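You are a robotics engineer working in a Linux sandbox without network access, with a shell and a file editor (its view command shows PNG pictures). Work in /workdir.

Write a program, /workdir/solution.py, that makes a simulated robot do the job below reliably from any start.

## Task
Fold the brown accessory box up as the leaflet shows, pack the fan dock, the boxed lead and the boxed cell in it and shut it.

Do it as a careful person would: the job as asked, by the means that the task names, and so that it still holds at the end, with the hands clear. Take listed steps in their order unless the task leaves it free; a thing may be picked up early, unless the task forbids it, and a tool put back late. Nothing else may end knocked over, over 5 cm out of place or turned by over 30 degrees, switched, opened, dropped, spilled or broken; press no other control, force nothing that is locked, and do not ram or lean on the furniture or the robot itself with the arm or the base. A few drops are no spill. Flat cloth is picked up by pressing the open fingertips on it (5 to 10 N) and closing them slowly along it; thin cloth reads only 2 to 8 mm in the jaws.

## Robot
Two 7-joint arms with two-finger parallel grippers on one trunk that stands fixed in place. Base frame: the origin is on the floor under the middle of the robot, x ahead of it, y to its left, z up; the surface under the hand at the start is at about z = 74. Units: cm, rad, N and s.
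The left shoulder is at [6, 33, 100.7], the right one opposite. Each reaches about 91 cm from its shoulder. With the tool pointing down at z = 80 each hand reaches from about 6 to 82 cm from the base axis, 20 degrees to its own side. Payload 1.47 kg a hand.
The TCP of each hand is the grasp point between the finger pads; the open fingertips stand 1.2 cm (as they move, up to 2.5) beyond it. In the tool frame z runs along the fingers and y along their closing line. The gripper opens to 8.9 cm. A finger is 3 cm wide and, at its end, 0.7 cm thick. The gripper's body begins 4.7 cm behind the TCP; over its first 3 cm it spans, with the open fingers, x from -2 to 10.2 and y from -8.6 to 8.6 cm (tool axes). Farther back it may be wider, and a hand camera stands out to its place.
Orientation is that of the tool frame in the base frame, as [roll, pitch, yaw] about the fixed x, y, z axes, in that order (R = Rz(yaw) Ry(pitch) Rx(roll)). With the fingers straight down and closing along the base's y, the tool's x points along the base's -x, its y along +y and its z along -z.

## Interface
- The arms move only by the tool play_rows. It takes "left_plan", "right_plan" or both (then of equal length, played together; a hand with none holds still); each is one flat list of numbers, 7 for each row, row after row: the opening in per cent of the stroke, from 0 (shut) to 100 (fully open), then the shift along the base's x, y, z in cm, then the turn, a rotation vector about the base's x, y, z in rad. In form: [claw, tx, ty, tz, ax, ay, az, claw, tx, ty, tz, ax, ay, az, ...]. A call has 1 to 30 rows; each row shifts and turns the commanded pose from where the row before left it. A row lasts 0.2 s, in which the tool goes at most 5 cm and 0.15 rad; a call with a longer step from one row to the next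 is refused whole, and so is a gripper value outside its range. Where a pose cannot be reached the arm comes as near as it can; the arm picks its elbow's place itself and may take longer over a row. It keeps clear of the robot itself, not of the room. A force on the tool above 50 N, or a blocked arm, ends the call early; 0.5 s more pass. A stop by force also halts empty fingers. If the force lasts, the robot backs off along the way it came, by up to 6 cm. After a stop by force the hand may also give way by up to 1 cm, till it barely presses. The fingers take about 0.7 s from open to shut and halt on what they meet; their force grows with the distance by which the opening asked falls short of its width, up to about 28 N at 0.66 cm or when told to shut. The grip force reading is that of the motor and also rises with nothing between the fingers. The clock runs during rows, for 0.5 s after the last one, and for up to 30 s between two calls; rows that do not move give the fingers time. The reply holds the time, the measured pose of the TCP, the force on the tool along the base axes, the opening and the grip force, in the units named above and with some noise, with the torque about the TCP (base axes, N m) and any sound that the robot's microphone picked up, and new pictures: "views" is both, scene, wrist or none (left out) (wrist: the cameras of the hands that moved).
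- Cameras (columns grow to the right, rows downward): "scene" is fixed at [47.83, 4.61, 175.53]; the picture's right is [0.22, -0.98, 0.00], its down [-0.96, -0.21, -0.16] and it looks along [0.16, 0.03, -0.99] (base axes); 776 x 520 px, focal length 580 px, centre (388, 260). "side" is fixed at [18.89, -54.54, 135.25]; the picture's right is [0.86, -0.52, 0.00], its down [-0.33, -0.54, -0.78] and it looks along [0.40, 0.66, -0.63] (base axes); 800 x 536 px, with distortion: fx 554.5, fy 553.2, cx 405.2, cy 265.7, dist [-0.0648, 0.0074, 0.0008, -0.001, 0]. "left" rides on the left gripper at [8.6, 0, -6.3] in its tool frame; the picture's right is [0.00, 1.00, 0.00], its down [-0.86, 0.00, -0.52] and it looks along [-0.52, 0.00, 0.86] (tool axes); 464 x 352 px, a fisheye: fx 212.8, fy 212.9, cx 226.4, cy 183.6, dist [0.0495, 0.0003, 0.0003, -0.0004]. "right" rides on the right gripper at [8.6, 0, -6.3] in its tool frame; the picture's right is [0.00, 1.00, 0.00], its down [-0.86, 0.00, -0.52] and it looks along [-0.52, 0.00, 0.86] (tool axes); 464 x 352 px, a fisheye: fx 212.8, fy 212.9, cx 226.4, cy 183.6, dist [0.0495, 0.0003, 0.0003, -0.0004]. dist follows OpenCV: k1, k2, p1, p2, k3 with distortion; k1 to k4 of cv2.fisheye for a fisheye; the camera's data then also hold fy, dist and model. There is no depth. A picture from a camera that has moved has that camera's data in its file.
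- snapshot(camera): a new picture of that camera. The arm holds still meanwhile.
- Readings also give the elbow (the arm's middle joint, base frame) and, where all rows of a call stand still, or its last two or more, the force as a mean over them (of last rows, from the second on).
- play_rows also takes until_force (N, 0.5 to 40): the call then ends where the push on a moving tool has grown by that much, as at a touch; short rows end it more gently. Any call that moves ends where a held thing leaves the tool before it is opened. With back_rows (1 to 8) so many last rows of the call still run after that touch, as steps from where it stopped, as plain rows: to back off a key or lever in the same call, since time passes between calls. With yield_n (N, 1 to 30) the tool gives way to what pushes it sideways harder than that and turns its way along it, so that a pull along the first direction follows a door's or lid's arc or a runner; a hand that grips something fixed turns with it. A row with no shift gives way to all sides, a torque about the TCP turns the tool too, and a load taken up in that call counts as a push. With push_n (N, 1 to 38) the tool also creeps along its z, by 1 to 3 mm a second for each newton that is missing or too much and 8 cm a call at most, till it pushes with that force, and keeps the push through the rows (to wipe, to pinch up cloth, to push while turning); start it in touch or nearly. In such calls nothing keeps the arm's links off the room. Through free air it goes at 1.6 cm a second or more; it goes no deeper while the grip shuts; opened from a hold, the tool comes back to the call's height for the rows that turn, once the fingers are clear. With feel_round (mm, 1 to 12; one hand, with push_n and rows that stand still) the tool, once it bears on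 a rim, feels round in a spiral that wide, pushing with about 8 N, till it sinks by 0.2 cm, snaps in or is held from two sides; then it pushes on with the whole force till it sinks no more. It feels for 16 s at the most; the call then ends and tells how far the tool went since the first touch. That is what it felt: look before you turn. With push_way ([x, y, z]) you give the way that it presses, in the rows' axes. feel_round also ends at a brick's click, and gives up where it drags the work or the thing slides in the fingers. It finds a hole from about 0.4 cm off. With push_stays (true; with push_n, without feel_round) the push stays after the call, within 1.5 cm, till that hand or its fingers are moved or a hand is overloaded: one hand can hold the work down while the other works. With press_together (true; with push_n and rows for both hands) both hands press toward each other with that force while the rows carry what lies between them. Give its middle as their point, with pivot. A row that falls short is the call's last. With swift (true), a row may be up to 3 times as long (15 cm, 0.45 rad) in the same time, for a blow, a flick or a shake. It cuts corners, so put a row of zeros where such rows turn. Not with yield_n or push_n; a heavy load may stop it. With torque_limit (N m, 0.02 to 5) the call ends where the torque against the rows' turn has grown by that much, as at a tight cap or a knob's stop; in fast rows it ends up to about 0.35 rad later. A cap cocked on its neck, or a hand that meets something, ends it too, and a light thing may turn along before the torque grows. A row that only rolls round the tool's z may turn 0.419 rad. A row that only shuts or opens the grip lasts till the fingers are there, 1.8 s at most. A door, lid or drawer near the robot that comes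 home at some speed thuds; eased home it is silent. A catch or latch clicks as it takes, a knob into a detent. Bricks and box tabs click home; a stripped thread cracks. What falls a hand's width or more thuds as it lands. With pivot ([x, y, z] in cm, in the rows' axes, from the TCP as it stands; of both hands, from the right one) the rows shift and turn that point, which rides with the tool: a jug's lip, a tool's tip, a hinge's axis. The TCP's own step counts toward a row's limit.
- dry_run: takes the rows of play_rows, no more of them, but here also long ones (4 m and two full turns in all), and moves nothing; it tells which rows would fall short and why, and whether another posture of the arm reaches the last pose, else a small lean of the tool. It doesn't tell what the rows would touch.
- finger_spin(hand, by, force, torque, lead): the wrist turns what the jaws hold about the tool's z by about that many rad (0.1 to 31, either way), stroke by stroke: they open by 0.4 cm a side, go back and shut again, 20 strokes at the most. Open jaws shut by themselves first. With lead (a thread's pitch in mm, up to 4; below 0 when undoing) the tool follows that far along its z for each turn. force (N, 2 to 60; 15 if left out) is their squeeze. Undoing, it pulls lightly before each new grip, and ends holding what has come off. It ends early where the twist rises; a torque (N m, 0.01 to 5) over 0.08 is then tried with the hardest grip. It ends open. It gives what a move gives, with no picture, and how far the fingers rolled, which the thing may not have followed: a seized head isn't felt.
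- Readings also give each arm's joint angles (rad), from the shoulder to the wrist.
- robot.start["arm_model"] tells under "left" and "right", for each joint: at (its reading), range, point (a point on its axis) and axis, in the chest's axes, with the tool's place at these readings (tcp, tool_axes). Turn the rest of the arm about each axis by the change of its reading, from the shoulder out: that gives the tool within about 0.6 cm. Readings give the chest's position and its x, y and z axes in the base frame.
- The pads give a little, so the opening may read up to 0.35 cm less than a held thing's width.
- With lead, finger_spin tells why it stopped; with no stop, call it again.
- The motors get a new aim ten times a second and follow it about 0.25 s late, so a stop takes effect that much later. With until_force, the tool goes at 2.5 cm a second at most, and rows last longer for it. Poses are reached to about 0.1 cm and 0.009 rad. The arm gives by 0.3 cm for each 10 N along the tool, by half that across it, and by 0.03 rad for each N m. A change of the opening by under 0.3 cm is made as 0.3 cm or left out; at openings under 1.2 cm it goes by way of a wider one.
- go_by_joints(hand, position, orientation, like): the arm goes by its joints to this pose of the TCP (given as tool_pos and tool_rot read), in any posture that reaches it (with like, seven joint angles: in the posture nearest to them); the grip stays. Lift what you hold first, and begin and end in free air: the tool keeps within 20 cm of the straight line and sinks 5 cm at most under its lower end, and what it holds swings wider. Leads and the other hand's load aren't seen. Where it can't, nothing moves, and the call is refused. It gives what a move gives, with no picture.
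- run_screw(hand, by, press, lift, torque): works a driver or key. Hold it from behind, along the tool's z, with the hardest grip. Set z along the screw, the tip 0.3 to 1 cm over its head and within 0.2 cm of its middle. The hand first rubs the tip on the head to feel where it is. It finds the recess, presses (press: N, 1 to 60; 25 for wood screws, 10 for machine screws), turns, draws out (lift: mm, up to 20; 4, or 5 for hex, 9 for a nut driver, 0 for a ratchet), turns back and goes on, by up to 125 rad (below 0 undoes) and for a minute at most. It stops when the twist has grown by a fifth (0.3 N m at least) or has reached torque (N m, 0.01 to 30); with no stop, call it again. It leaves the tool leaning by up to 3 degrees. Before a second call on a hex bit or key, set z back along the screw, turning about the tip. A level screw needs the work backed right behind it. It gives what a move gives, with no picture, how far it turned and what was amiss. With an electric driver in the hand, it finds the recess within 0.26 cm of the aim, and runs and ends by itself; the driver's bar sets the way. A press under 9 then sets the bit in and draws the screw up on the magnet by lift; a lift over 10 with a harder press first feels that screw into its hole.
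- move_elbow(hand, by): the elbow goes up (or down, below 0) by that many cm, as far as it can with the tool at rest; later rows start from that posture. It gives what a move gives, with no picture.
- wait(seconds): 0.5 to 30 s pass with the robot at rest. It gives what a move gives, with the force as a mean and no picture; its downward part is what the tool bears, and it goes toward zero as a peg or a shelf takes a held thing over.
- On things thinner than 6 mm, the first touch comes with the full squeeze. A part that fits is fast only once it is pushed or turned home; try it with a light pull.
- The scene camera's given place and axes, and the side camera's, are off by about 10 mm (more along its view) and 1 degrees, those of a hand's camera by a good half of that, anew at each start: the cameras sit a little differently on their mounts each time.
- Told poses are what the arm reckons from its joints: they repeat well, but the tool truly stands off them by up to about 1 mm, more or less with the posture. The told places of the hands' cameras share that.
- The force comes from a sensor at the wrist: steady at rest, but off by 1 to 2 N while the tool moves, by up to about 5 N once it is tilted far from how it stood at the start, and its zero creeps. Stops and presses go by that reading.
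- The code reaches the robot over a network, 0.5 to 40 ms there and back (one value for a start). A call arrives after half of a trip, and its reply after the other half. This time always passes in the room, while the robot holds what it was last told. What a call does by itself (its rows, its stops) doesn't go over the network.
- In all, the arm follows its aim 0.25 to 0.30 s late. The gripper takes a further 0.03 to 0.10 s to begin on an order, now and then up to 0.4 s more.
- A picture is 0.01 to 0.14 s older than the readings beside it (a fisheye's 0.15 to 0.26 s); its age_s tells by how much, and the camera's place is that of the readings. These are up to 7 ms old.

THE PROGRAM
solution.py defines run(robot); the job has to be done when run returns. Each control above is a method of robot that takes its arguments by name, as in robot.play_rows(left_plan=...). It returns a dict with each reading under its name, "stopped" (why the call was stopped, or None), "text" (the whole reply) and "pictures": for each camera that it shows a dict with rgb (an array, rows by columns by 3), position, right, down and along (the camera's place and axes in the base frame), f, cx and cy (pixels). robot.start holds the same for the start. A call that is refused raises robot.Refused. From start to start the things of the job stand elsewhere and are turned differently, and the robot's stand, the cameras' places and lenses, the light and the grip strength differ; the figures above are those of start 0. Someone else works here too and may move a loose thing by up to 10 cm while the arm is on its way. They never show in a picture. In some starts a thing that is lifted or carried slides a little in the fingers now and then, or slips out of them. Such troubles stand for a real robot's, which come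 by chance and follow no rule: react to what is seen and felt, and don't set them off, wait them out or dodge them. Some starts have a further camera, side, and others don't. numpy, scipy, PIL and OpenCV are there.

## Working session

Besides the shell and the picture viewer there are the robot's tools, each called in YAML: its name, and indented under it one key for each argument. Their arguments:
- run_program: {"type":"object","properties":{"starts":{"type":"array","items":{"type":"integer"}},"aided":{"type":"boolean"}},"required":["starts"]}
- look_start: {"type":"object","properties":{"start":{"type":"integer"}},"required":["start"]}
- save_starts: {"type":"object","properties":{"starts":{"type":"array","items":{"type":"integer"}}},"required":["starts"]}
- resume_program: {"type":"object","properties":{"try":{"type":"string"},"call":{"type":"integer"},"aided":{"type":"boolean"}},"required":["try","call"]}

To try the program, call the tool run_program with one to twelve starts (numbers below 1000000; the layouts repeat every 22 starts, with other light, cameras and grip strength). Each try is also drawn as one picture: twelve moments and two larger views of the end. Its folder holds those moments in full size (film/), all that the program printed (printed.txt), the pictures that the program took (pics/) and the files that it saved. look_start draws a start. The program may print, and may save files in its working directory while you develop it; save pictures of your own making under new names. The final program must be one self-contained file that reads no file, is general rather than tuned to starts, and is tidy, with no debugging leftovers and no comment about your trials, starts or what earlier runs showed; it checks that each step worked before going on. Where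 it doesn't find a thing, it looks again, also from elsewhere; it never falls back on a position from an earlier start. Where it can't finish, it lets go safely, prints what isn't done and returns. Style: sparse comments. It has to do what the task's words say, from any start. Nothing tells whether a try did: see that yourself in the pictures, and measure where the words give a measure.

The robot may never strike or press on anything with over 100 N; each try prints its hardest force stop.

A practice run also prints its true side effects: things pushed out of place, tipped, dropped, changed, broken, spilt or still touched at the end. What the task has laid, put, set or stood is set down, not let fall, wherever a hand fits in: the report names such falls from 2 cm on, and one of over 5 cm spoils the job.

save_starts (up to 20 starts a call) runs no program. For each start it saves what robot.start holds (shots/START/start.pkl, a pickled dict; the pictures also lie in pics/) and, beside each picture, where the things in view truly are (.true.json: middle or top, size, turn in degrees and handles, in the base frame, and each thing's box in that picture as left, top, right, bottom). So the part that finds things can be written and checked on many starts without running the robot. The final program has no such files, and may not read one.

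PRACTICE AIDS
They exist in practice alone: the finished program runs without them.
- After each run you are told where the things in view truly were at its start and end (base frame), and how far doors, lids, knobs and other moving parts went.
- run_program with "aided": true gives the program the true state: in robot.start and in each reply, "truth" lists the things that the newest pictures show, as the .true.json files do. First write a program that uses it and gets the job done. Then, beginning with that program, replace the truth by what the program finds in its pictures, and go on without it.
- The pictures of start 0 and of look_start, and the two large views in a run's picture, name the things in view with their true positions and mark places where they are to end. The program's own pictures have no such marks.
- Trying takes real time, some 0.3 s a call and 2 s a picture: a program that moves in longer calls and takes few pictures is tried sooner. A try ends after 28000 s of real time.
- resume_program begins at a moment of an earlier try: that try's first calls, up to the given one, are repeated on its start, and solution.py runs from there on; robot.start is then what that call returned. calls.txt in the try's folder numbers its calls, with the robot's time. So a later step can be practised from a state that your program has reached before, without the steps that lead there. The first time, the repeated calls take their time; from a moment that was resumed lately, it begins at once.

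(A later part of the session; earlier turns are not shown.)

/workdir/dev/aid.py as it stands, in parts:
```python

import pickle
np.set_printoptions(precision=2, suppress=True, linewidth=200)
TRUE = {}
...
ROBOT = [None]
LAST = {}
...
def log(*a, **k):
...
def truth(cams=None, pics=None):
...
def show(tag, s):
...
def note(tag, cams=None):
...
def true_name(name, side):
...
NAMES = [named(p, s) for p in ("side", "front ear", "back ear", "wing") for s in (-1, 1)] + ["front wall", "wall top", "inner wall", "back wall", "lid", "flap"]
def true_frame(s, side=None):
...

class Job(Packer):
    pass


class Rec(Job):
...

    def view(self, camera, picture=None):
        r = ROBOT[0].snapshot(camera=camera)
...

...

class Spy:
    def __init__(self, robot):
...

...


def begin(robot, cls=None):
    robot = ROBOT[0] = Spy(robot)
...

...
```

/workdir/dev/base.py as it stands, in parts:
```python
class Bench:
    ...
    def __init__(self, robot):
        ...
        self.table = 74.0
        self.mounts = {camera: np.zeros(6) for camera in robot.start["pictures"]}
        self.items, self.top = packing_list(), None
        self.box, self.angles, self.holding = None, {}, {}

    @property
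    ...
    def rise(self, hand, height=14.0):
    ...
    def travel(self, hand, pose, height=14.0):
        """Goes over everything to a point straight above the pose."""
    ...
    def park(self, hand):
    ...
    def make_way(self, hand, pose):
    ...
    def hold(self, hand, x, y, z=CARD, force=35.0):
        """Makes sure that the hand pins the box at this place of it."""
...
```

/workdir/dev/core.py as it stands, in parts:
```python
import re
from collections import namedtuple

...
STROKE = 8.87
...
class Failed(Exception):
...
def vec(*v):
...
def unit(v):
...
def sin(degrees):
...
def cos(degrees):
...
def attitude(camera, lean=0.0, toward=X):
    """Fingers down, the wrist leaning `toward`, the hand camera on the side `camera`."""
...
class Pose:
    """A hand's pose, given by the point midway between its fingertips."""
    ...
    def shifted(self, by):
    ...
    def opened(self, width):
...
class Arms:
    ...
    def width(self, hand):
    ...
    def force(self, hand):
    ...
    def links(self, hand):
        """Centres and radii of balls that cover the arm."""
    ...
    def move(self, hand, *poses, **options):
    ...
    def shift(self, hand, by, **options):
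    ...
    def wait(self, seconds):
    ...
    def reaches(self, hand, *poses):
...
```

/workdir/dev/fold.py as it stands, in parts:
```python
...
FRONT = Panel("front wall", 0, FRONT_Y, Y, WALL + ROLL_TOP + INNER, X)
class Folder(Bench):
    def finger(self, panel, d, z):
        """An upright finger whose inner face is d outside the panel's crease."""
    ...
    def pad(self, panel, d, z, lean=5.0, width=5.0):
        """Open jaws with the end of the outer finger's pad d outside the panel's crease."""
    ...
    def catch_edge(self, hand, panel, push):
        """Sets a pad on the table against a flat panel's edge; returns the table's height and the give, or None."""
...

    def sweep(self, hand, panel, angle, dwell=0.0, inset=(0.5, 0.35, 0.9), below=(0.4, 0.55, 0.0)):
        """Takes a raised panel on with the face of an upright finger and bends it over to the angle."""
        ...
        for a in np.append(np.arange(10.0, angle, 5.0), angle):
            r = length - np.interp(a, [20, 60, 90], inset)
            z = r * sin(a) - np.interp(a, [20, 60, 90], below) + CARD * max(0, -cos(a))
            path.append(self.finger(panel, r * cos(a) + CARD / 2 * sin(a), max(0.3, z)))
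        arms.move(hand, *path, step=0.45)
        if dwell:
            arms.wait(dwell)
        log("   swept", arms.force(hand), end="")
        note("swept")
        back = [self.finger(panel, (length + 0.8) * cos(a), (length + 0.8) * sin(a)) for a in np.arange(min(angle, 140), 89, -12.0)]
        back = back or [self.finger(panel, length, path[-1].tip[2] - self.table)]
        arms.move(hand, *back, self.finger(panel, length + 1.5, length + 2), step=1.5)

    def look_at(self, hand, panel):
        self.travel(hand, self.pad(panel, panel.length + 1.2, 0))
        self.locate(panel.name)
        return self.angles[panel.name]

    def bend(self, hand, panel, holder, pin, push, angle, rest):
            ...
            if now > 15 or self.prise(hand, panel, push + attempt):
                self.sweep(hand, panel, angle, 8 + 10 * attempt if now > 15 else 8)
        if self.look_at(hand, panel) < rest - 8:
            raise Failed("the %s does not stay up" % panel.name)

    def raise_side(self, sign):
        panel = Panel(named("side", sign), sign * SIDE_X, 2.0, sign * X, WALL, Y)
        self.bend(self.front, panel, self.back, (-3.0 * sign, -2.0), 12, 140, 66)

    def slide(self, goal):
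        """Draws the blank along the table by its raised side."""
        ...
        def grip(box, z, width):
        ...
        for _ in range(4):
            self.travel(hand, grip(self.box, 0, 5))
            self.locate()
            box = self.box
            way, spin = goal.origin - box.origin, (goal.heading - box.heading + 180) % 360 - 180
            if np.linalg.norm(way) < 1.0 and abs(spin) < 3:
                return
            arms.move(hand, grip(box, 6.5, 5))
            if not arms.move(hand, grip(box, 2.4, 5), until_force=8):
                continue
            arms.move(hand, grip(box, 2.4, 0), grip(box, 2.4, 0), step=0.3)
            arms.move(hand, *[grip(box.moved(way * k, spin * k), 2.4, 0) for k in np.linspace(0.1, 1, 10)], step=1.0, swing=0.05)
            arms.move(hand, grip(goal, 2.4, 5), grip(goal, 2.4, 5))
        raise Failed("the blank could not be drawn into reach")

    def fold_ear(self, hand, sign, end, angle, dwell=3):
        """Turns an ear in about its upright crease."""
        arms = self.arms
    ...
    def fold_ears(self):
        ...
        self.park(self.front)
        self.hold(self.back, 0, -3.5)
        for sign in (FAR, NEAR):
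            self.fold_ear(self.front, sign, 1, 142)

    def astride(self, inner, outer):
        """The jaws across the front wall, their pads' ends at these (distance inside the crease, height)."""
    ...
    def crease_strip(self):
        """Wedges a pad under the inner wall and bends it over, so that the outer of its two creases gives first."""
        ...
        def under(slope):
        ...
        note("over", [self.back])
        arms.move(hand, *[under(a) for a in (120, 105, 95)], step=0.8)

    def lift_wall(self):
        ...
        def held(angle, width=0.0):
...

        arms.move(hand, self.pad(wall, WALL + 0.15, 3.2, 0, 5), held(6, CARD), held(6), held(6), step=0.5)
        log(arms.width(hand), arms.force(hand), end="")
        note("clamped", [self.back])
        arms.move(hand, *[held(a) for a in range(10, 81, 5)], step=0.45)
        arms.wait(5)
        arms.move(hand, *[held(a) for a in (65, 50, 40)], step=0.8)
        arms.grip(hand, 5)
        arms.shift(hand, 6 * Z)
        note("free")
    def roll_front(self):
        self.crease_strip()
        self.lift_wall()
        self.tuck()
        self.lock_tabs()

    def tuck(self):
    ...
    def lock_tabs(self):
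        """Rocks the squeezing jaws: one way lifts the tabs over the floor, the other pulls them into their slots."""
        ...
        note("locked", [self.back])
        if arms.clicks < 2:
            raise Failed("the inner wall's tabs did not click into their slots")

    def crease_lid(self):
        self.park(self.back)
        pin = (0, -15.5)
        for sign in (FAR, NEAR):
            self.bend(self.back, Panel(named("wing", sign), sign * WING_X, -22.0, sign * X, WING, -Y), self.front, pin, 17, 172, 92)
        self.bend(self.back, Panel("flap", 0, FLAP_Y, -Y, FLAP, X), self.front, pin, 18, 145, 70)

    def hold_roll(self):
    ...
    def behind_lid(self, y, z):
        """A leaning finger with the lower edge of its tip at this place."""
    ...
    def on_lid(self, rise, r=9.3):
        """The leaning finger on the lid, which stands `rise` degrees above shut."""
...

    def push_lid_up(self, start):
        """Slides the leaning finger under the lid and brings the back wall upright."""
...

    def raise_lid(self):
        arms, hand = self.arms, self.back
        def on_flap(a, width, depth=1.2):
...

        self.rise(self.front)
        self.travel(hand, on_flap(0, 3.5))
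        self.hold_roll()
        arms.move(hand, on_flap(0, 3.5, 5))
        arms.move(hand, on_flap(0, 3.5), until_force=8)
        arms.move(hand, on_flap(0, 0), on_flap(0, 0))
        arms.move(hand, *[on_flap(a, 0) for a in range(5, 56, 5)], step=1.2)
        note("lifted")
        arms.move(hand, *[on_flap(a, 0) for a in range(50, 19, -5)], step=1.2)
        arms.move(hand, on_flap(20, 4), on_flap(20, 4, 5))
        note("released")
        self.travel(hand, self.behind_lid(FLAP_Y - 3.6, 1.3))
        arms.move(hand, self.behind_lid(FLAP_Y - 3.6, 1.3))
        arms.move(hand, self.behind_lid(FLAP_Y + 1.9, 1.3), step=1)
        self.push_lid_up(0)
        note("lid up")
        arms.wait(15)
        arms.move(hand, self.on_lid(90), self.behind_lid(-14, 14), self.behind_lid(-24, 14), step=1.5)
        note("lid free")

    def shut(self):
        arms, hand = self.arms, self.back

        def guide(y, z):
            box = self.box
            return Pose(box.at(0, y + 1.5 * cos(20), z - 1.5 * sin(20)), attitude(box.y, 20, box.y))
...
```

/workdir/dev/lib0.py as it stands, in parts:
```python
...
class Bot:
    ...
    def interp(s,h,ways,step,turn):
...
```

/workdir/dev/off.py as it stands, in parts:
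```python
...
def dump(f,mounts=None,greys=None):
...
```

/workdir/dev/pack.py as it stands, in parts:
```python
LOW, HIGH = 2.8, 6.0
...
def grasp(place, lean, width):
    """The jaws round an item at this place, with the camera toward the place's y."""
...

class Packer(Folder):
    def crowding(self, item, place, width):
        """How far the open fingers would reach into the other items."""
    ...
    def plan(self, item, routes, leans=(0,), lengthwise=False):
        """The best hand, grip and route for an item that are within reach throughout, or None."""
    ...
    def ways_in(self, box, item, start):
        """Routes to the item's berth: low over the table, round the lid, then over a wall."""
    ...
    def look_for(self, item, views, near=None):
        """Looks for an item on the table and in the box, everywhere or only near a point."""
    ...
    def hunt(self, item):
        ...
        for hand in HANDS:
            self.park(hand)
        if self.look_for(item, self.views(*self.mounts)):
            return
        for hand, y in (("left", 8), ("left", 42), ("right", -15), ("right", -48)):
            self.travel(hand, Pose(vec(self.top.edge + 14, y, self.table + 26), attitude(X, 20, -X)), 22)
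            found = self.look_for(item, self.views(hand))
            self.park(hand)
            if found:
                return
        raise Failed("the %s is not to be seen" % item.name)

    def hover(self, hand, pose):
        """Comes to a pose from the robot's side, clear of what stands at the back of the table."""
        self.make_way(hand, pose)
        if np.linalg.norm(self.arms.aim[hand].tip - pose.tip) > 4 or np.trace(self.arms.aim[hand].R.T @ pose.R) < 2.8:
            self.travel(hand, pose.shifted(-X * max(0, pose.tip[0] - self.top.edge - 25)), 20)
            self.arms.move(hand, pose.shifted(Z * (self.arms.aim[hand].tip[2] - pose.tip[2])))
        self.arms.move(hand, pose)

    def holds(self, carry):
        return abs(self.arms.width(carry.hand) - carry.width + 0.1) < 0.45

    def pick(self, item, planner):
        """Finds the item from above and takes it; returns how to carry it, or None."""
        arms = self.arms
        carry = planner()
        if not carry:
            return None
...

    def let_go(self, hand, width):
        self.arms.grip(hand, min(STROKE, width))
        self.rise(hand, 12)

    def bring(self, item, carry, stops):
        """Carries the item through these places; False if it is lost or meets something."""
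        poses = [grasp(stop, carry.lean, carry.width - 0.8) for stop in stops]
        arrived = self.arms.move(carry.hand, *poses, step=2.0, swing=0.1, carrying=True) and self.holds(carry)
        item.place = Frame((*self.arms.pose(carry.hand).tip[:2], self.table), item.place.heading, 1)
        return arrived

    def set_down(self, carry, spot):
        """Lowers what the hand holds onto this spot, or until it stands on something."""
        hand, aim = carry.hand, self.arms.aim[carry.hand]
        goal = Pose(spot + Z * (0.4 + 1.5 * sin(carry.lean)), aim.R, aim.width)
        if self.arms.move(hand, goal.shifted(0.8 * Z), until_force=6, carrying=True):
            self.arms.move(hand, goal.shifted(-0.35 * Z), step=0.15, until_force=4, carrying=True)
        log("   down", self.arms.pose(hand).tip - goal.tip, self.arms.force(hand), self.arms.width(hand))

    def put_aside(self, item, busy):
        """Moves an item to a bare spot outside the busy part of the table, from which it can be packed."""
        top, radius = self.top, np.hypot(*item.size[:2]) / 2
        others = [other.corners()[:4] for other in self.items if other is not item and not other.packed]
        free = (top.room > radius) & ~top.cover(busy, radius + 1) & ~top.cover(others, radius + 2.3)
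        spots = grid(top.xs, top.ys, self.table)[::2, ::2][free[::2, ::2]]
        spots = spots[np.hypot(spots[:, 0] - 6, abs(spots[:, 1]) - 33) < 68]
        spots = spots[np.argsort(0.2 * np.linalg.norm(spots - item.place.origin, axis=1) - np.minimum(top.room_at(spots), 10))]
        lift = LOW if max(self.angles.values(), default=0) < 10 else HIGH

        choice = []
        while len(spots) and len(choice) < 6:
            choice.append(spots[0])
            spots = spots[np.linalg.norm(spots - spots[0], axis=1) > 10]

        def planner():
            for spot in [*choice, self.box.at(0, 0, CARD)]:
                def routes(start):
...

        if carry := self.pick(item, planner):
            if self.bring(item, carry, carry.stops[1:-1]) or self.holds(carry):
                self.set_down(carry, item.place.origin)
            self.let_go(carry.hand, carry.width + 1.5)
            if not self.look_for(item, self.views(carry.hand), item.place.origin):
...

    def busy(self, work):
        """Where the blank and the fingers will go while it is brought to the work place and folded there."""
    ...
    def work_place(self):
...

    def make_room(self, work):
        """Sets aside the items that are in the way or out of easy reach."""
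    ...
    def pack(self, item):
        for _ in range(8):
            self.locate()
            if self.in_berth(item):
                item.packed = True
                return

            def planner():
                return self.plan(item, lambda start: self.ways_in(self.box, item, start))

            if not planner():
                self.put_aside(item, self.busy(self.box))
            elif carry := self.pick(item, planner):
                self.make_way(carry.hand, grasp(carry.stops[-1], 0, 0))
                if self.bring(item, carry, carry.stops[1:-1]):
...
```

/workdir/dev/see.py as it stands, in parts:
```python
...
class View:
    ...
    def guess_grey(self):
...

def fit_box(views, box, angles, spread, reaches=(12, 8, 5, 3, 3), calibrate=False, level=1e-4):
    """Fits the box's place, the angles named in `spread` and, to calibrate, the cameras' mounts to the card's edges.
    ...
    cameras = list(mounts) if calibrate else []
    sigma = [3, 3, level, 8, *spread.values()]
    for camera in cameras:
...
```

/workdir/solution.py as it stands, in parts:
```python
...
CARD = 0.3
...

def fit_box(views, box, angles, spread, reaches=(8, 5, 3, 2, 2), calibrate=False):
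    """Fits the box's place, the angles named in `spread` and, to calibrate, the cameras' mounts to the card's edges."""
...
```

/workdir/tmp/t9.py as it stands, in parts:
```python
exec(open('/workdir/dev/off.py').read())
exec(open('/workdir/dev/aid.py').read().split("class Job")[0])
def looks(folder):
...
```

```bash
cd /workdir; cp dev/fold.py dev/fold_063.py; python3 - <<'E'
s=open('/workdir/dev/base.py').read()
s=s.replace('''        self.mounts = {camera: np.zeros(6) for camera in robot.start["pictures"]}
        self.items, self.top = packing_list(), None
        self.box, self.angles, self.holding = None, {}, {}
''','''        self.mounts, self.greys = {camera: np.zeros(6) for camera in robot.start["pictures"]}, {}
        self.items, self.top = packing_list(), None
        self.box, self.angles, self.holding = None, {}, {}
''')
a=s.index("    def view(self")
s=s[:a]+'''    def view(self, camera):
        picture = self.arms.robot.snapshot(camera=camera)["pictures"][camera]
        return View(camera, picture, {h: self.arms.links(h) for h in HANDS}, self.mounts[camera], self.greys.get(camera))

    def views(self, *cameras):
        self.arms.wait(0.5)
        return [self.view(camera) for camera in cameras]

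    def locate(self, *names):
        """Measures the box's place and its angles; the named panels may stand at any angle."""
        views = self.views(*HANDS, "scene")
        box, angles, share = track_box(views, self.box, self.angles, names)
        if share < 0.7:
            again = track_box(views, find_box(views, self.table, self.angles, self.box.side), self.angles, names)
            box, angles, share = max((box, angles, share), again, key=lambda fit: fit[2])
        log("   located %.2f" % share, end="")
        if share < 0.5:
            raise Failed("the box is not to be made out")
        self.box, self.angles = box, angles
        return views

    def approach(self, hand, pose, *names, height=14.0):
        """Hovers over a pose that goes with the box, and looks from there."""
        for _ in range(3):
            self.travel(hand, pose(), height)
            self.locate(*names)
            if np.linalg.norm((self.arms.aim[hand].tip - pose().tip)[:2]) < 2:
                return
        raise Failed("the box does not stay where it is")

    def feel_table(self, hand, box):
        pose = Pose(box.at(0, -3, CARD), attitude(Y if hand == "left" else -Y))
        self.travel(hand, pose)
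        if not self.arms.move(hand, pose.shifted(4 * Z), until_force=15) or not self.arms.move(hand, pose.shifted(Z), until_force=5) \\
                or self.arms.move(hand, pose.shifted(-2 * Z), step=0.12, until_force=4):
            raise Failed("the table is not where it seems to be")
        self.table = self.arms.pose(hand).tip[2] - CARD + 0.03 * self.arms.force(hand)[2]
        log("table", self.table, self.arms.force(hand))

    def survey(self):
        """Looks at the flat blank from several sides, which also tells how each camera sits on its mount."""
        for hand in sorted(HANDS, key=lambda h: -abs(self.arms.aim[h].tip[1])):
            self.park(hand)
        self.mounts = {camera: np.zeros(6) for camera in self.mounts}
        views = self.views(*self.mounts)
        box = find_box(views, self.table, {})
        middle = box.at(0, -7)
        for hand, side in zip(HANDS, (Y, -Y)):
            for tip, R in ((middle - 5 * X + 5 * side + 20 * Z, attitude(X, 25, -X)), (middle - 4 * X + 16 * Z, attitude(unit(side / 3 - X)))):
                if self.arms.reaches(hand, Pose(tip, R)):
                    self.travel(hand, Pose(tip, R))
                    views += self.views(hand)
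            if hand == HANDS[int(middle[1] < 0)]:
                self.feel_table(hand, box)
            self.park(hand)
        views += self.views("scene")
        self.greys = table_greys(views, box)
        for view in views:
            view.balance(self.greys.get(view.camera, view.guess_grey()))
        box = box.moved(Z * (self.table - box.origin[2]))
        self.box, _, counts = fit_box(views, box, {}, {}, (14, 10, 8, 5, 3, 2, 2), calibrate=True)
        log("survey", counts[:, 0] / (counts[:, 1] + 1), self.box.origin, self.box.heading)
        if counts.sum() < 500 or (counts[:, 0] < 0.7 * counts[:, 1] - 15).any():
            raise Failed("the pictures of the blank do not agree")
        for item in self.items:
            item.find(views, np.arange(20, 100, 0.4), np.arange(-75, 70, 0.4), self.table)
        self.top = Table(views, self.box, self.items)
'''
s=s.replace('''        self.make_way(hand, pose)
        self.travel(hand, pose)
        self.arms.move(hand, pose.shifted(5 * Z))
        if not self.arms.move(hand, pose.shifted(0.6 * Z), until_force=12):
            self.rise(hand)
            return False
''','''        self.make_way(hand, pose)
        self.travel(hand, pose)
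        if not self.arms.move(hand, pose.shifted(0.6 * Z), until_force=12):
            self.rise(hand)
            return False
''')
open('/workdir/dev/base.py','w').write(s)

s=open('/workdir/dev/see.py').read()
s=s.replace("calibrate=False, level=1e-4):","calibrate=False):").replace("[3, 3, level, 8,","[3, 3, 1e-4, 8,")
open('/workdir/dev/see.py','w').write(s)

s=open('/workdir/dev/fold.py').read()
s=s.replace('''        self.travel(hand, self.pad(panel, panel.length + 1.2, 0))
        self.locate(panel.name)
        return''','''        self.approach(hand, lambda: self.pad(panel, panel.length + 1.2, 0), panel.name)
        return''')
s=s.replace('''                self.sweep(hand, panel, angle, 8 + 10 * attempt if now > 15 else 8)
''','''                self.sweep(hand, panel, angle, 8 + 10 * attempt if now > 15 else 8)
                self.angles[panel.name] = rest + 10
''')
s=s.replace("def sweep(self, hand, panel, angle, dwell=0.0, inset=(0.5, 0.35, 0.9), below=(0.4, 0.55, 0.0)):","def sweep(self, hand, panel, angle, dwell):")
s=s.replace("np.interp(a, [20, 60, 90], inset)","np.interp(a, [20, 60, 90], [0.5, 0.35, 0.9])").replace("np.interp(a, [20, 60, 90], below)","np.interp(a, [20, 60, 90], [0.4, 0.55, 0])")
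s=s.replace('''        if dwell:
            arms.wait(dwell)
''','''        arms.wait(dwell)
''')
s=s.replace('''        back = back or [self.finger(panel, length, path[-1].tip[2] - self.table)]
''','')
s=s.replace("12, 140, 66)","12, 140, 68)").replace("17, 172, 92)","17, 172, 88)").replace("18, 145, 70)","18, 145, 72)")
s=s.replace('''            self.travel(hand, grip(self.box, 0, 5))
            self.locate()
            box = self.box
            way, spin = goal.origin - box.origin, (goal.heading - box.heading + 180) % 360 - 180
''','''            self.approach(hand, lambda: grip(self.box, 0, 5))
            box = self.box
            way, spin = goal.origin - box.origin, goal.turn_from(box)
''')
s=s.replace('''            if not arms.move(hand, grip(box, 2.4, 5), until_force=8):
                continue
            arms.move(hand, grip(box, 2.4, 0), grip(box, 2.4, 0), step=0.3)
            arms.move(hand, *[grip(box.moved(way * k, spin * k), 2.4, 0) for k in np.linspace(0.1, 1, 10)], step=1.0, swing=0.05)
            arms.move(hand, grip(goal, 2.4, 5), grip(goal, 2.4, 5))
''','''            if not arms.move(hand, grip(box, 2.4, 5), until_force=8):
                continue
            arms.move(hand, grip(box, 2.4, 0), grip(box, 2.4, 0), step=0.3)
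            log("   side", arms.width(hand), end="")
            if arms.width(hand) > CARD / 2:
                arms.move(hand, *[grip(box.moved(way * k, spin * k), 2.4, 0) for k in np.linspace(0.1, 1, 10)], step=1.0, swing=0.05)
                self.box = goal
            arms.move(hand, *[arms.aim[hand].opened(5).shifted(-0.5 * self.box.x)] * 2)
''')
a=s.index("    def fold_ear(self"); b=s.index("    def astride(")
s=s[:a]+'''    def fold_ear(self, hand, sign, end, angle, dwell):
        """Turns an ear in about its upright crease."""
        arms, name = self.arms, named("front ear" if end > 0 else "back ear", sign)

        def behind(a, away=0.0):
            along, normal = vec(-sign * sin(a), end * cos(a), 0), vec(sign * cos(a), end * sin(a), 0)
            corner = vec(1.0, 1.5, 0) * np.clip(4 * normal, -1, 1)
            p = vec(sign * (SIDE_X + away), end * EAR_Y, 1.6) + 3.8 * along + CARD / 2 * normal + corner
            return Pose(self.box.at(*p), attitude(end * self.box.y))

        self.approach(hand, lambda: behind(0, 3), height=10)
        if not arms.move(hand, behind(0, 3), until_force=8):
            raise Failed("there is no room beside the " + name)
        free, before = arms.force(hand), self.box
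        arms.move(hand, *[behind(a) for a in np.append(np.arange(0, angle, 7.5), angle)], step=0.8)
        arms.wait(dwell)
        log("   ear", arms.force(hand) - free, end="")
        note("ear held")
        arms.move(hand, *[behind(a) for a in np.arange(angle - 15, 44, -15)], step=2)
        self.rise(hand, 10)
        self.angles[name] = 0.55 * angle
        self.locate(name)
        if self.angles[name] < 45 or np.linalg.norm(self.box.origin - before.origin) > 1:
            raise Failed("the %s is not folded in" % name)

    def fold_back_ears(self):
        self.park(self.back)
        self.hold(self.front, 0, 2, force=15)
        for sign in (FAR, NEAR):
            self.fold_ear(self.back, sign, -1, 166, 6)

    def fold_front_ears(self):
        self.park(self.front)
        self.hold(self.back, 0, -3.5)
        for sign in (FAR, NEAR):
            self.fold_ear(self.front, sign, 1, 142, 3)

'''+s[b:]
s=s.replace('''        self.hold(self.back, 0, -3.5)
        self.look_at(hand, wall)
        floor, give = self.catch_edge(hand, wall, 7)
        path = []
''','''        caught = self.catch_edge(hand, wall, 7)
        if not caught:
            return
        (floor, give), path = caught, []
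''')
s=s.replace('''        arms.move(hand, *[under(a) for a in (120, 105, 95)], step=0.8)
''','''        arms.move(hand, *[under(a) for a in (120, 105, 95, 80)], self.pad(wall, wall.length, 4.5, 0), step=0.8)
        self.angles["wall top"] = 66
''')
s=s.replace('''        arms.move(hand, self.pad(wall, WALL + 0.15, 3.2, 0, 5), held(6, CARD), held(6), held(6), step=0.5)
        log(arms.width(hand), arms.force(hand), end="")
        note("clamped", [self.back])
        arms.move(hand, *[held(a) for a in range(10, 81, 5)], step=0.45)
        arms.wait(5)
        arms.move(hand, *[held(a) for a in (65, 50, 40)], step=0.8)
        arms.grip(hand, 5)
''','''        arms.move(hand, self.pad(wall, wall.length - 0.5, 7, 0, 8))
        if not arms.move(hand, self.pad(wall, wall.length - 0.5, 2.6, 0, 8), until_force=8):
            return
        arms.move(hand, self.pad(wall, WALL + 0.15, 3.2, 0, 5), held(6, CARD), held(6), held(6), step=0.5)
        log(arms.width(hand), arms.force(hand), end="")
        note("clamped", [self.back])
        if arms.width(hand) > CARD / 2:
            arms.move(hand, *[held(a) for a in range(10, 81, 5)], step=0.45)
            arms.wait(5)
            arms.move(hand, *[held(a) for a in (65, 50, 40)], step=0.8)
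            self.angles.update({"front wall": 36, "wall top": 62})
        arms.grip(hand, 5)
''')
s=s.replace('''        self.crease_strip()
        self.lift_wall()
        self.tuck()
        self.lock_tabs()
''','''        for _ in range(8):
            self.hold(self.back, 0, -3.5)
            self.approach(self.front, lambda: self.pad(FRONT, FRONT.length + 1.2, 0), "front wall", "wall top")
            self.hold(self.back, 0, -3.5)
            if self.angles["front wall"] > 18:
                self.tuck()
                return self.lock_tabs()
            if self.angles["wall top"] > 25:
                self.lift_wall()
            else:
                self.crease_strip()
        raise Failed("the front wall does not come up")
''')
s=s.replace('''        if arms.clicks < 2:
            raise Failed("the inner wall's tabs did not click into their slots")
''','''        if arms.clicks < 2:
            self.angles.update({"front wall": 60, "wall top": 75, "inner wall": 45})
            raise Failed("the inner wall's tabs did not click into their slots")
        self.angles.update({named(part, s): 90 for part in ("side", "front ear") for s in (NEAR, FAR)})
        self.angles.update({"front wall": 90, "wall top": 82, "inner wall": 97})
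''')
a=s.index("        self.rise(self.front)\n        self.travel(hand, on_flap(0, 3.5))"); b=s.index("    def shut(self)")
s=s[:a]+'''        self.rise(self.front)
        self.approach(hand, lambda: on_flap(0, 3.5), "back wall", height=20)
        self.hold_roll()
        if self.angles["back wall"] < 6:
            arms.move(hand, on_flap(0, 3.5, 5))
            if not arms.move(hand, on_flap(0, 3.5), until_force=8):
                raise Failed("the jaws do not get round the flap")
            arms.move(hand, on_flap(0, 0), on_flap(0, 0))
            if arms.width(hand) < CARD / 2:
                raise Failed("the jaws missed the flap")
            arms.move(hand, *[on_flap(a, 0) for a in range(5, 56, 5)], step=1.2)
            note("lifted")
            arms.move(hand, *[on_flap(a, 0) for a in range(50, 19, -5)], step=1.2)
            arms.move(hand, on_flap(20, 4), on_flap(20, 4, 5))
            note("released")
        self.push_lid_up()
        note("lid up")
        arms.wait(15)
        arms.move(hand, self.on_lid(90), self.behind_lid(-14, 14), self.behind_lid(-24, 14), self.behind_lid(-30, 20), step=1.5)
        self.angles["back wall"] = 40
        self.locate("back wall")
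        if self.angles["back wall"] < 15:
            raise Failed("the lid has fallen back")

'''+s[b:]
a=s.index("    def push_lid_up("); b=s.index("    def raise_lid(")
s=s[:a]+'''    def push_lid(self, *poses, step):
        if not self.arms.move(self.back, *poses, step=step, until_force=15):
            raise Failed("the lid catches on something")

    def push_lid_up(self):
        """Slides the leaning finger under the lid and brings the back wall upright."""
        reach, start = WALL + LID, self.behind_lid(FLAP_Y - 4.5, 1.3)
        self.travel(self.back, start, 20)
        self.arms.move(self.back, start.shifted(5 * Z))
        self.push_lid(start, step=1.2)
        path = [self.behind_lid(BACK_Y - reach * cos(a) + 1.8, max(1.3, reach * sin(a) - 1.8)) for a in (0, 15, 30)]
        path += [self.behind_lid(BACK_Y - (reach - d) * cos(a) - CARD / 2 * sin(a), (reach - d) * sin(a))
                 for a, d in ((45, 2.5), (60, 3), (75, 4.5), (90, 6))]
        self.push_lid(*path, self.on_lid(72), step=1.2)

'''+s[b:]
a=s.index("        self.hold_roll()\n        self.travel(hand, self.behind_lid(-32, 3.5), 20)")
s=s[:a]+'''        self.park(hand)
        self.locate("back wall")
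        self.hold_roll()
        self.push_lid_up()
        note("up")
        self.push_lid(*[self.on_lid(e) for e in (60, 50, 40, 33)], step=0.8)
        note("half")
        self.holding.pop(self.front)
        arms.move(self.front, guide(6.8, 7.0), guide(9.8, 7.2), step=1)
        self.push_lid(self.on_lid(26), self.on_lid(19), step=0.8)
        note("ajar")
        arms.move(self.front, guide(6.5, 7.2), step=0.5)
        self.push_lid(self.on_lid(12), step=0.8)
        note("guided")
        arms.move(self.front, guide(9, 7.2), guide(14, 12), step=1)
        self.push_lid(*[self.on_lid(e) for e in (6, 0)], step=0.5)
        arms.move(hand, self.on_lid(-3), step=0.2, until_force=12)
        arms.wait(15)
        arms.shift(hand, 3 * Z, step=0.5)
        for hand in HANDS:
            self.park(hand)
        self.angles.update({"back wall": 88, "lid": 90, "flap": 88})
        self.locate("lid")
        note("shut", ["left", "right", "scene"])
        if self.angles["back wall"] + self.angles["lid"] < 170:
            raise Failed("the lid does not stay shut")
'''
open('/workdir/dev/fold.py','w').write(s)

s=open('/workdir/dev/pack.py').read()
a=s.index("    def let_go("); b=s.index("    def put_aside(")
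s=s[:a]+'''    def let_go(self, hand, width):
        self.arms.grip(hand, min(STROKE, width))
        self.rise(hand, 12)

    def bring(self, carry, stops):
        """Carries what the hand holds through these places; False if it is lost or meets something."""
        poses = [grasp(stop, carry.lean, carry.width - 0.8) for stop in stops]
        return self.arms.move(carry.hand, *poses, step=2.0, swing=0.1, carrying=True) and self.holds(carry)

    def set_down(self, carry):
        """Lowers what the hand holds until it stands; False if that is on top of something."""
        arms, hand = self.arms, carry.hand
        low = self.table + 0.4 + 1.5 * sin(carry.lean)
        if arms.shift(hand, Z * (low + 1.1 - arms.aim[hand].tip[2]), until_force=6, carrying=True):
            arms.shift(hand, -1.45 * Z, step=0.15, until_force=4, carrying=True)
        log("   down %.2f" % (arms.pose(hand).tip[2] - low), arms.force(hand), arms.width(hand))
        return arms.pose(hand).tip[2] < low + 1.6

    def deliver(self, item, carry, aim=None):
        """Carries an item along its route, sets it down and looks where it is."""
        hand = carry.hand
        try:
            if self.bring(carry, carry.stops[1:-1]) and aim:
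                self.bring(carry, [aim()])
        finally:
            if self.holds(carry) and not self.set_down(carry):
                passed = np.argmin([np.linalg.norm(stop.origin - self.arms.pose(hand).tip) for stop in carry.stops[:-1]])
                self.arms.shift(hand, Z * (self.table + HIGH + 0.4 - self.arms.aim[hand].tip[2]), carrying=True)
                self.bring(carry, carry.stops[max(1, passed):0:-1])
                self.set_down(carry)
            self.let_go(hand, carry.width + 0.8)
        if not self.look_for(item, self.views(hand), self.arms.pose(hand).tip):
            self.hunt(item)
        log("   put %.2f" % item.score, self.box.local(item.place.origin), self.box.local(vec(*TRUE[item.name]["centre"])))

'''+s[b:]
a=s.index("        if carry := self.pick(item, planner):\n            if self.bring"); b=s.index("    def busy(")
s=s[:a]+'''        if carry := self.pick(item, planner):
            self.deliver(item, carry)

'''+s[b:]
a=s.index("    def make_room(")
s=s[:a]+'''    def make_room(self, items):
        """Sets aside those of the items that are in the way or out of easy reach."""
        for _ in range(12):
            busy = self.busy(self.work)
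            awkward = [item for item in items if (self.top.cover(busy, 0) & self.top.cover([item.corners()[:4]], 0)).any()
                       or not self.plan(item, lambda start: self.ways_in(self.work, item, start))]
            if not awkward:
                return
            self.put_aside(awkward[0], busy)
        raise Failed("the table could not be cleared for folding")

    def in_berth(self, item):
        corners = self.box.local(item.corners()[:4])
        return (abs(corners[:, 0]) < 8.6).all() and (abs(corners[:, 1]) < 6.8).all() and np.linalg.norm(corners.mean(0)[:2] - item.berth) < 1.2

    def pack(self, item):
        def planner():
            return self.plan(item, lambda start: self.ways_in(self.box, item, start))

        def over_berth():
            self.locate()
            return Frame(self.box.at(*item.berth, HIGH), self.box.heading + round(carry.stops[-1].turn_from(self.box) / 90) * 90, 1)

        for _ in range(8):
            if not planner():
                self.put_aside(item, self.busy(self.box))
                continue
            self.make_way(planner().hand, grasp(self.box, 0, 0))
            if carry := self.pick(item, planner):
                self.deliver(item, carry, over_berth)
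                self.locate()
            if self.in_berth(item):
                item.packed = True
                return
        raise Failed("the %s does not lie in the box" % item.name)
'''
open('/workdir/dev/pack.py','w').write(s)
E
cat > dev/job.py <<'E'


class Job(Packer):
    def prepare(self):
        self.survey()
        self.work = self.work_place()
        log("work", self.work.origin, self.top.edge)

    def clear_table(self):
        for item in self.items:
            if not item.place:
                self.hunt(item)
        self.make_room(self.items)

    def check_bench(self):
        """Notices things that have been moved meanwhile and gets them out of the way, or back to the work place."""
        before = self.box
        views = self.locate()
        shoved = np.linalg.norm(self.box.origin - before.origin) > 2 or abs(self.box.turn_from(before)) > 6
        moved = []
        for item in self.items:
            place = item.place
            if not item.packed and item.match(views, place) < 0.4 and self.look_for(item, views, place.origin):
                moved += [item] * bool(np.linalg.norm(item.place.origin - place.origin) > 1.5)
        self.make_room([item for item in self.items if not item.packed] if shoved else moved)
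        if self.angles.get("near side", 0) > 45 and self.angles.get("back wall", 0) < 15:
            if np.linalg.norm(self.box.origin - self.work.origin) > 2 or abs(self.box.turn_from(self.work)) > 5:
                self.slide(self.work)

    def withdraw(self):
        """Lets go of whatever is held and takes both hands out of the way."""
        for hand in (h for h in HANDS if h not in self.holding):
            if self.arms.width(hand) > self.arms.aim[hand].width + 0.15:
                self.arms.grip(hand, min(STROKE, self.arms.width(hand) + 2))
            self.arms.shift(hand, -4 * self.arms.aim[hand].R[:, 2], step=1.0)
            self.rise(hand, 22)
        for hand in HANDS:
            self.park(hand)

    def steps(self):
        return [
            ("find the blank", self.prepare),
            ("make room", self.clear_table),
            ("raise the near side", lambda: self.raise_side(NEAR)),
            ("raise the far side", lambda: self.raise_side(FAR)),
            ("fold the back ears in", self.fold_back_ears),
            ("fold the front ears in", self.fold_front_ears),
            ("roll the front wall over and lock it", self.roll_front),
            ("crease the lid's wings and flap", self.crease_lid),
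            ("raise the back wall and the lid", self.raise_lid),
            *[("pack the " + item.name, lambda item=item: self.pack(item)) for item in self.items],
            ("shut the box", self.shut),
        ]


def run(robot):
    job = Job(robot)
    steps = job.steps()
    for done, (what, step) in enumerate(steps):
        log("==", what)
        for _ in range(4):
            try:
                if done >= 2:
                    job.check_bench()
                step()
                break
            except (Failed, robot.Refused) as trouble:
                print("Could not %s: %s" % (what, trouble))
                with suppress(Failed, robot.Refused):
                    job.withdraw()
        else:
            print("Not done: " + "; ".join(what for what, _ in steps[done:]))
            return
    print("The box is folded, packed and shut.")
E
sed -i 's/^from collections import namedtuple/from collections import namedtuple\nfrom contextlib import suppress/' dev/core.py
python3 - <<'E'
s=open('/workdir/dev/aid.py').read()
model=s[s.index("MODEL = "):]
s=s[:s.index("class Job(")]+'''PlainJob, plain_run = Job, run
SH = lambda n: "".join(w[0] for w in n.split()).upper() + ("i" if "wing" in n else "")


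class Job(PlainJob):
    """Saves every picture that the program takes, and compares with the truth."""
    why = None

    def view(self, camera):
        r = ROBOT[0].snapshot(camera=camera)
        p = r["pictures"][camera]
        self.seen = {t["name"].replace("brown accessory box", "").strip() or "box": t for t in r.get("truth") or []}
        TRUE.update(self.seen)
        pickle.dump(dict(camera=camera, pic={**p, "rgb": cv2.imencode(".png", p["rgb"])[1]}, links={h: self.arms.links(h) for h in HANDS}, truth=dict(TRUE), seen=list(self.seen),
                         why=self.why, mounts={c: m.copy() for c, m in self.mounts.items()}, greys=self.greys, angles=dict(self.angles),
                         box=self.box and (self.box.origin, self.box.heading, self.box.side)), open("view_%04d.pkl" % ROBOT[0].n, "wb"))
        return View(camera, p, {h: self.arms.links(h) for h in HANDS}, self.mounts[camera], self.greys.get(camera))

    def locate(self, *names):
        self.why = (ROBOT[0].n, "locate", names)
        try:
            return super().locate(*names)
        finally:
            self.why = (ROBOT[0].n, "other", ())
            pickle.dump(self.state(), open("state_%04d.pkl" % ROBOT[0].n, "wb"))
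            if "box" in TRUE:
                t = true_frame(TRUE, self.box.side)
                A = {n: TRUE.get(true_name(n, t.side), {"now": 0})["now"] for n in NAMES}
                print(" err", t.local(self.box.origin)[:2], "%.1f" % self.box.turn_from(t),
                      *["%s %.0f/%.0f" % (SH(n), a, A[n]) for n, a in self.angles.items() if n in names or abs(a - A[n]) > 12], end="")
            show("look", TRUE)

    def state(self):
        fr = lambda f: f and (f.origin.tolist(), float(f.heading), f.side)
        return dict(mounts={c: m.tolist() for c, m in self.mounts.items()}, greys={c: m.tolist() for c, m in self.greys.items()}, table=float(self.table), box=fr(self.box),
                    work=fr(self.work), angles={n: float(a) for n, a in self.angles.items()}, holding=self.holding, items=[(fr(i.place), i.packed) for i in self.items],
                    edge=float(self.top.edge), room=zlib.compress(np.clip(self.top.room, 0, 12).astype(np.uint8).tobytes()))

    def __init__(self, robot):
        if STATE:
            robot.start.setdefault("pictures", {})
        super().__init__(robot)
        if STATE:
            s, fr = STATE, lambda f: f and Frame(*f)
            self.mounts, self.greys = ({c: np.array(m) for c, m in s[k].items()} for k in ("mounts", "greys"))
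            self.table, self.box, self.work, self.angles, self.holding = s["table"], fr(s["box"]), fr(s["work"]), s["angles"], s["holding"]
            for i, (f, p) in zip(self.items, s["items"]):
                i.place, i.packed = fr(f), p
            t = self.top = Table.__new__(Table)
            t.xs, t.ys, t.edge = np.arange(15, 100, 0.5), np.arange(-75, 75, 0.5), s["edge"]
            t.room = np.frombuffer(zlib.decompress(s["room"]), np.uint8).reshape(len(t.xs), -1).astype(float)

    def steps(self):
        return [(w, f) for k, (w, f) in enumerate(super().steps()) if FIRST <= k <= LAST_STEP]


def run(robot):
    ROBOT[0] = Spy(robot)
    if TERSE:
        sys.stdout = open("log.txt", "w", buffering=1)
    plain_run(ROBOT[0])
    if TERSE:
        sys.stdout = sys.__stdout__
        print("".join(l[:160] for l in open("log.txt") if re.search("Could not|Not done|The box is|REFUSED", l)))


STATE, FIRST, LAST_STEP, TERSE = None, 0, 99, True


'''+s[s.index("class Spy:"):s.index("def begin(")]+model
s=s.replace("import pickle","import pickle, sys, zlib")
open('/workdir/dev/aid.py','w').write(s)
s=open('/workdir/dev/pack.py').read()
s=s.replace("class Packer(Folder):\n","class Packer(Folder):\n")
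open('/workdir/dev/pack.py','w').write(s)
s=open('/workdir/dev/base.py').read()
s=s.replace("self.items, self.top = packing_list(), None","self.items, self.top, self.work = packing_list(), None, None")
open('/workdir/dev/base.py','w').write(s)
E
cat > dev/mk.py <<'E'
"""mk.py final | mk.py dev [extra.py] | mk.py resume FOLDER CALL FIRST [LAST] [extra.py]"""
import sys,re,ast,pickle
parts='core shape see items base fold pack job'.split()
s=''.join(open('/workdir/dev/%s.py'%p).read() for p in parts)
a=sys.argv[1:]
if a[0]=='final':
    s=''.join(l for l in s.splitlines(True) if not re.match(r'\s*(log|note)\(',l) and not l.rstrip().endswith('# dev'))
else:
    s+=open('/workdir/dev/aid.py').read()
    if a[0]=='resume':
        s+='STATE=%r\nFIRST=%s\n'%(pickle.load(open('/workdir/runs/%s/state_%04d.pkl'%(a[1],int(a[2])),'rb')),a[3])
        if len(a)>4 and a[4].isdigit(): s+='LAST_STEP=%s\n'%a[4]
    if a[-1].endswith('.py'): s+=open(a[-1]).read()
ast.parse(s); open('/workdir/solution.py','w').write(s); print(len(s.splitlines()),'lines')
E
python3 dev/mk.py dev; python3 -m pyflakes solution.py 2>/dev/null | head
```

```text
1620 lines
```

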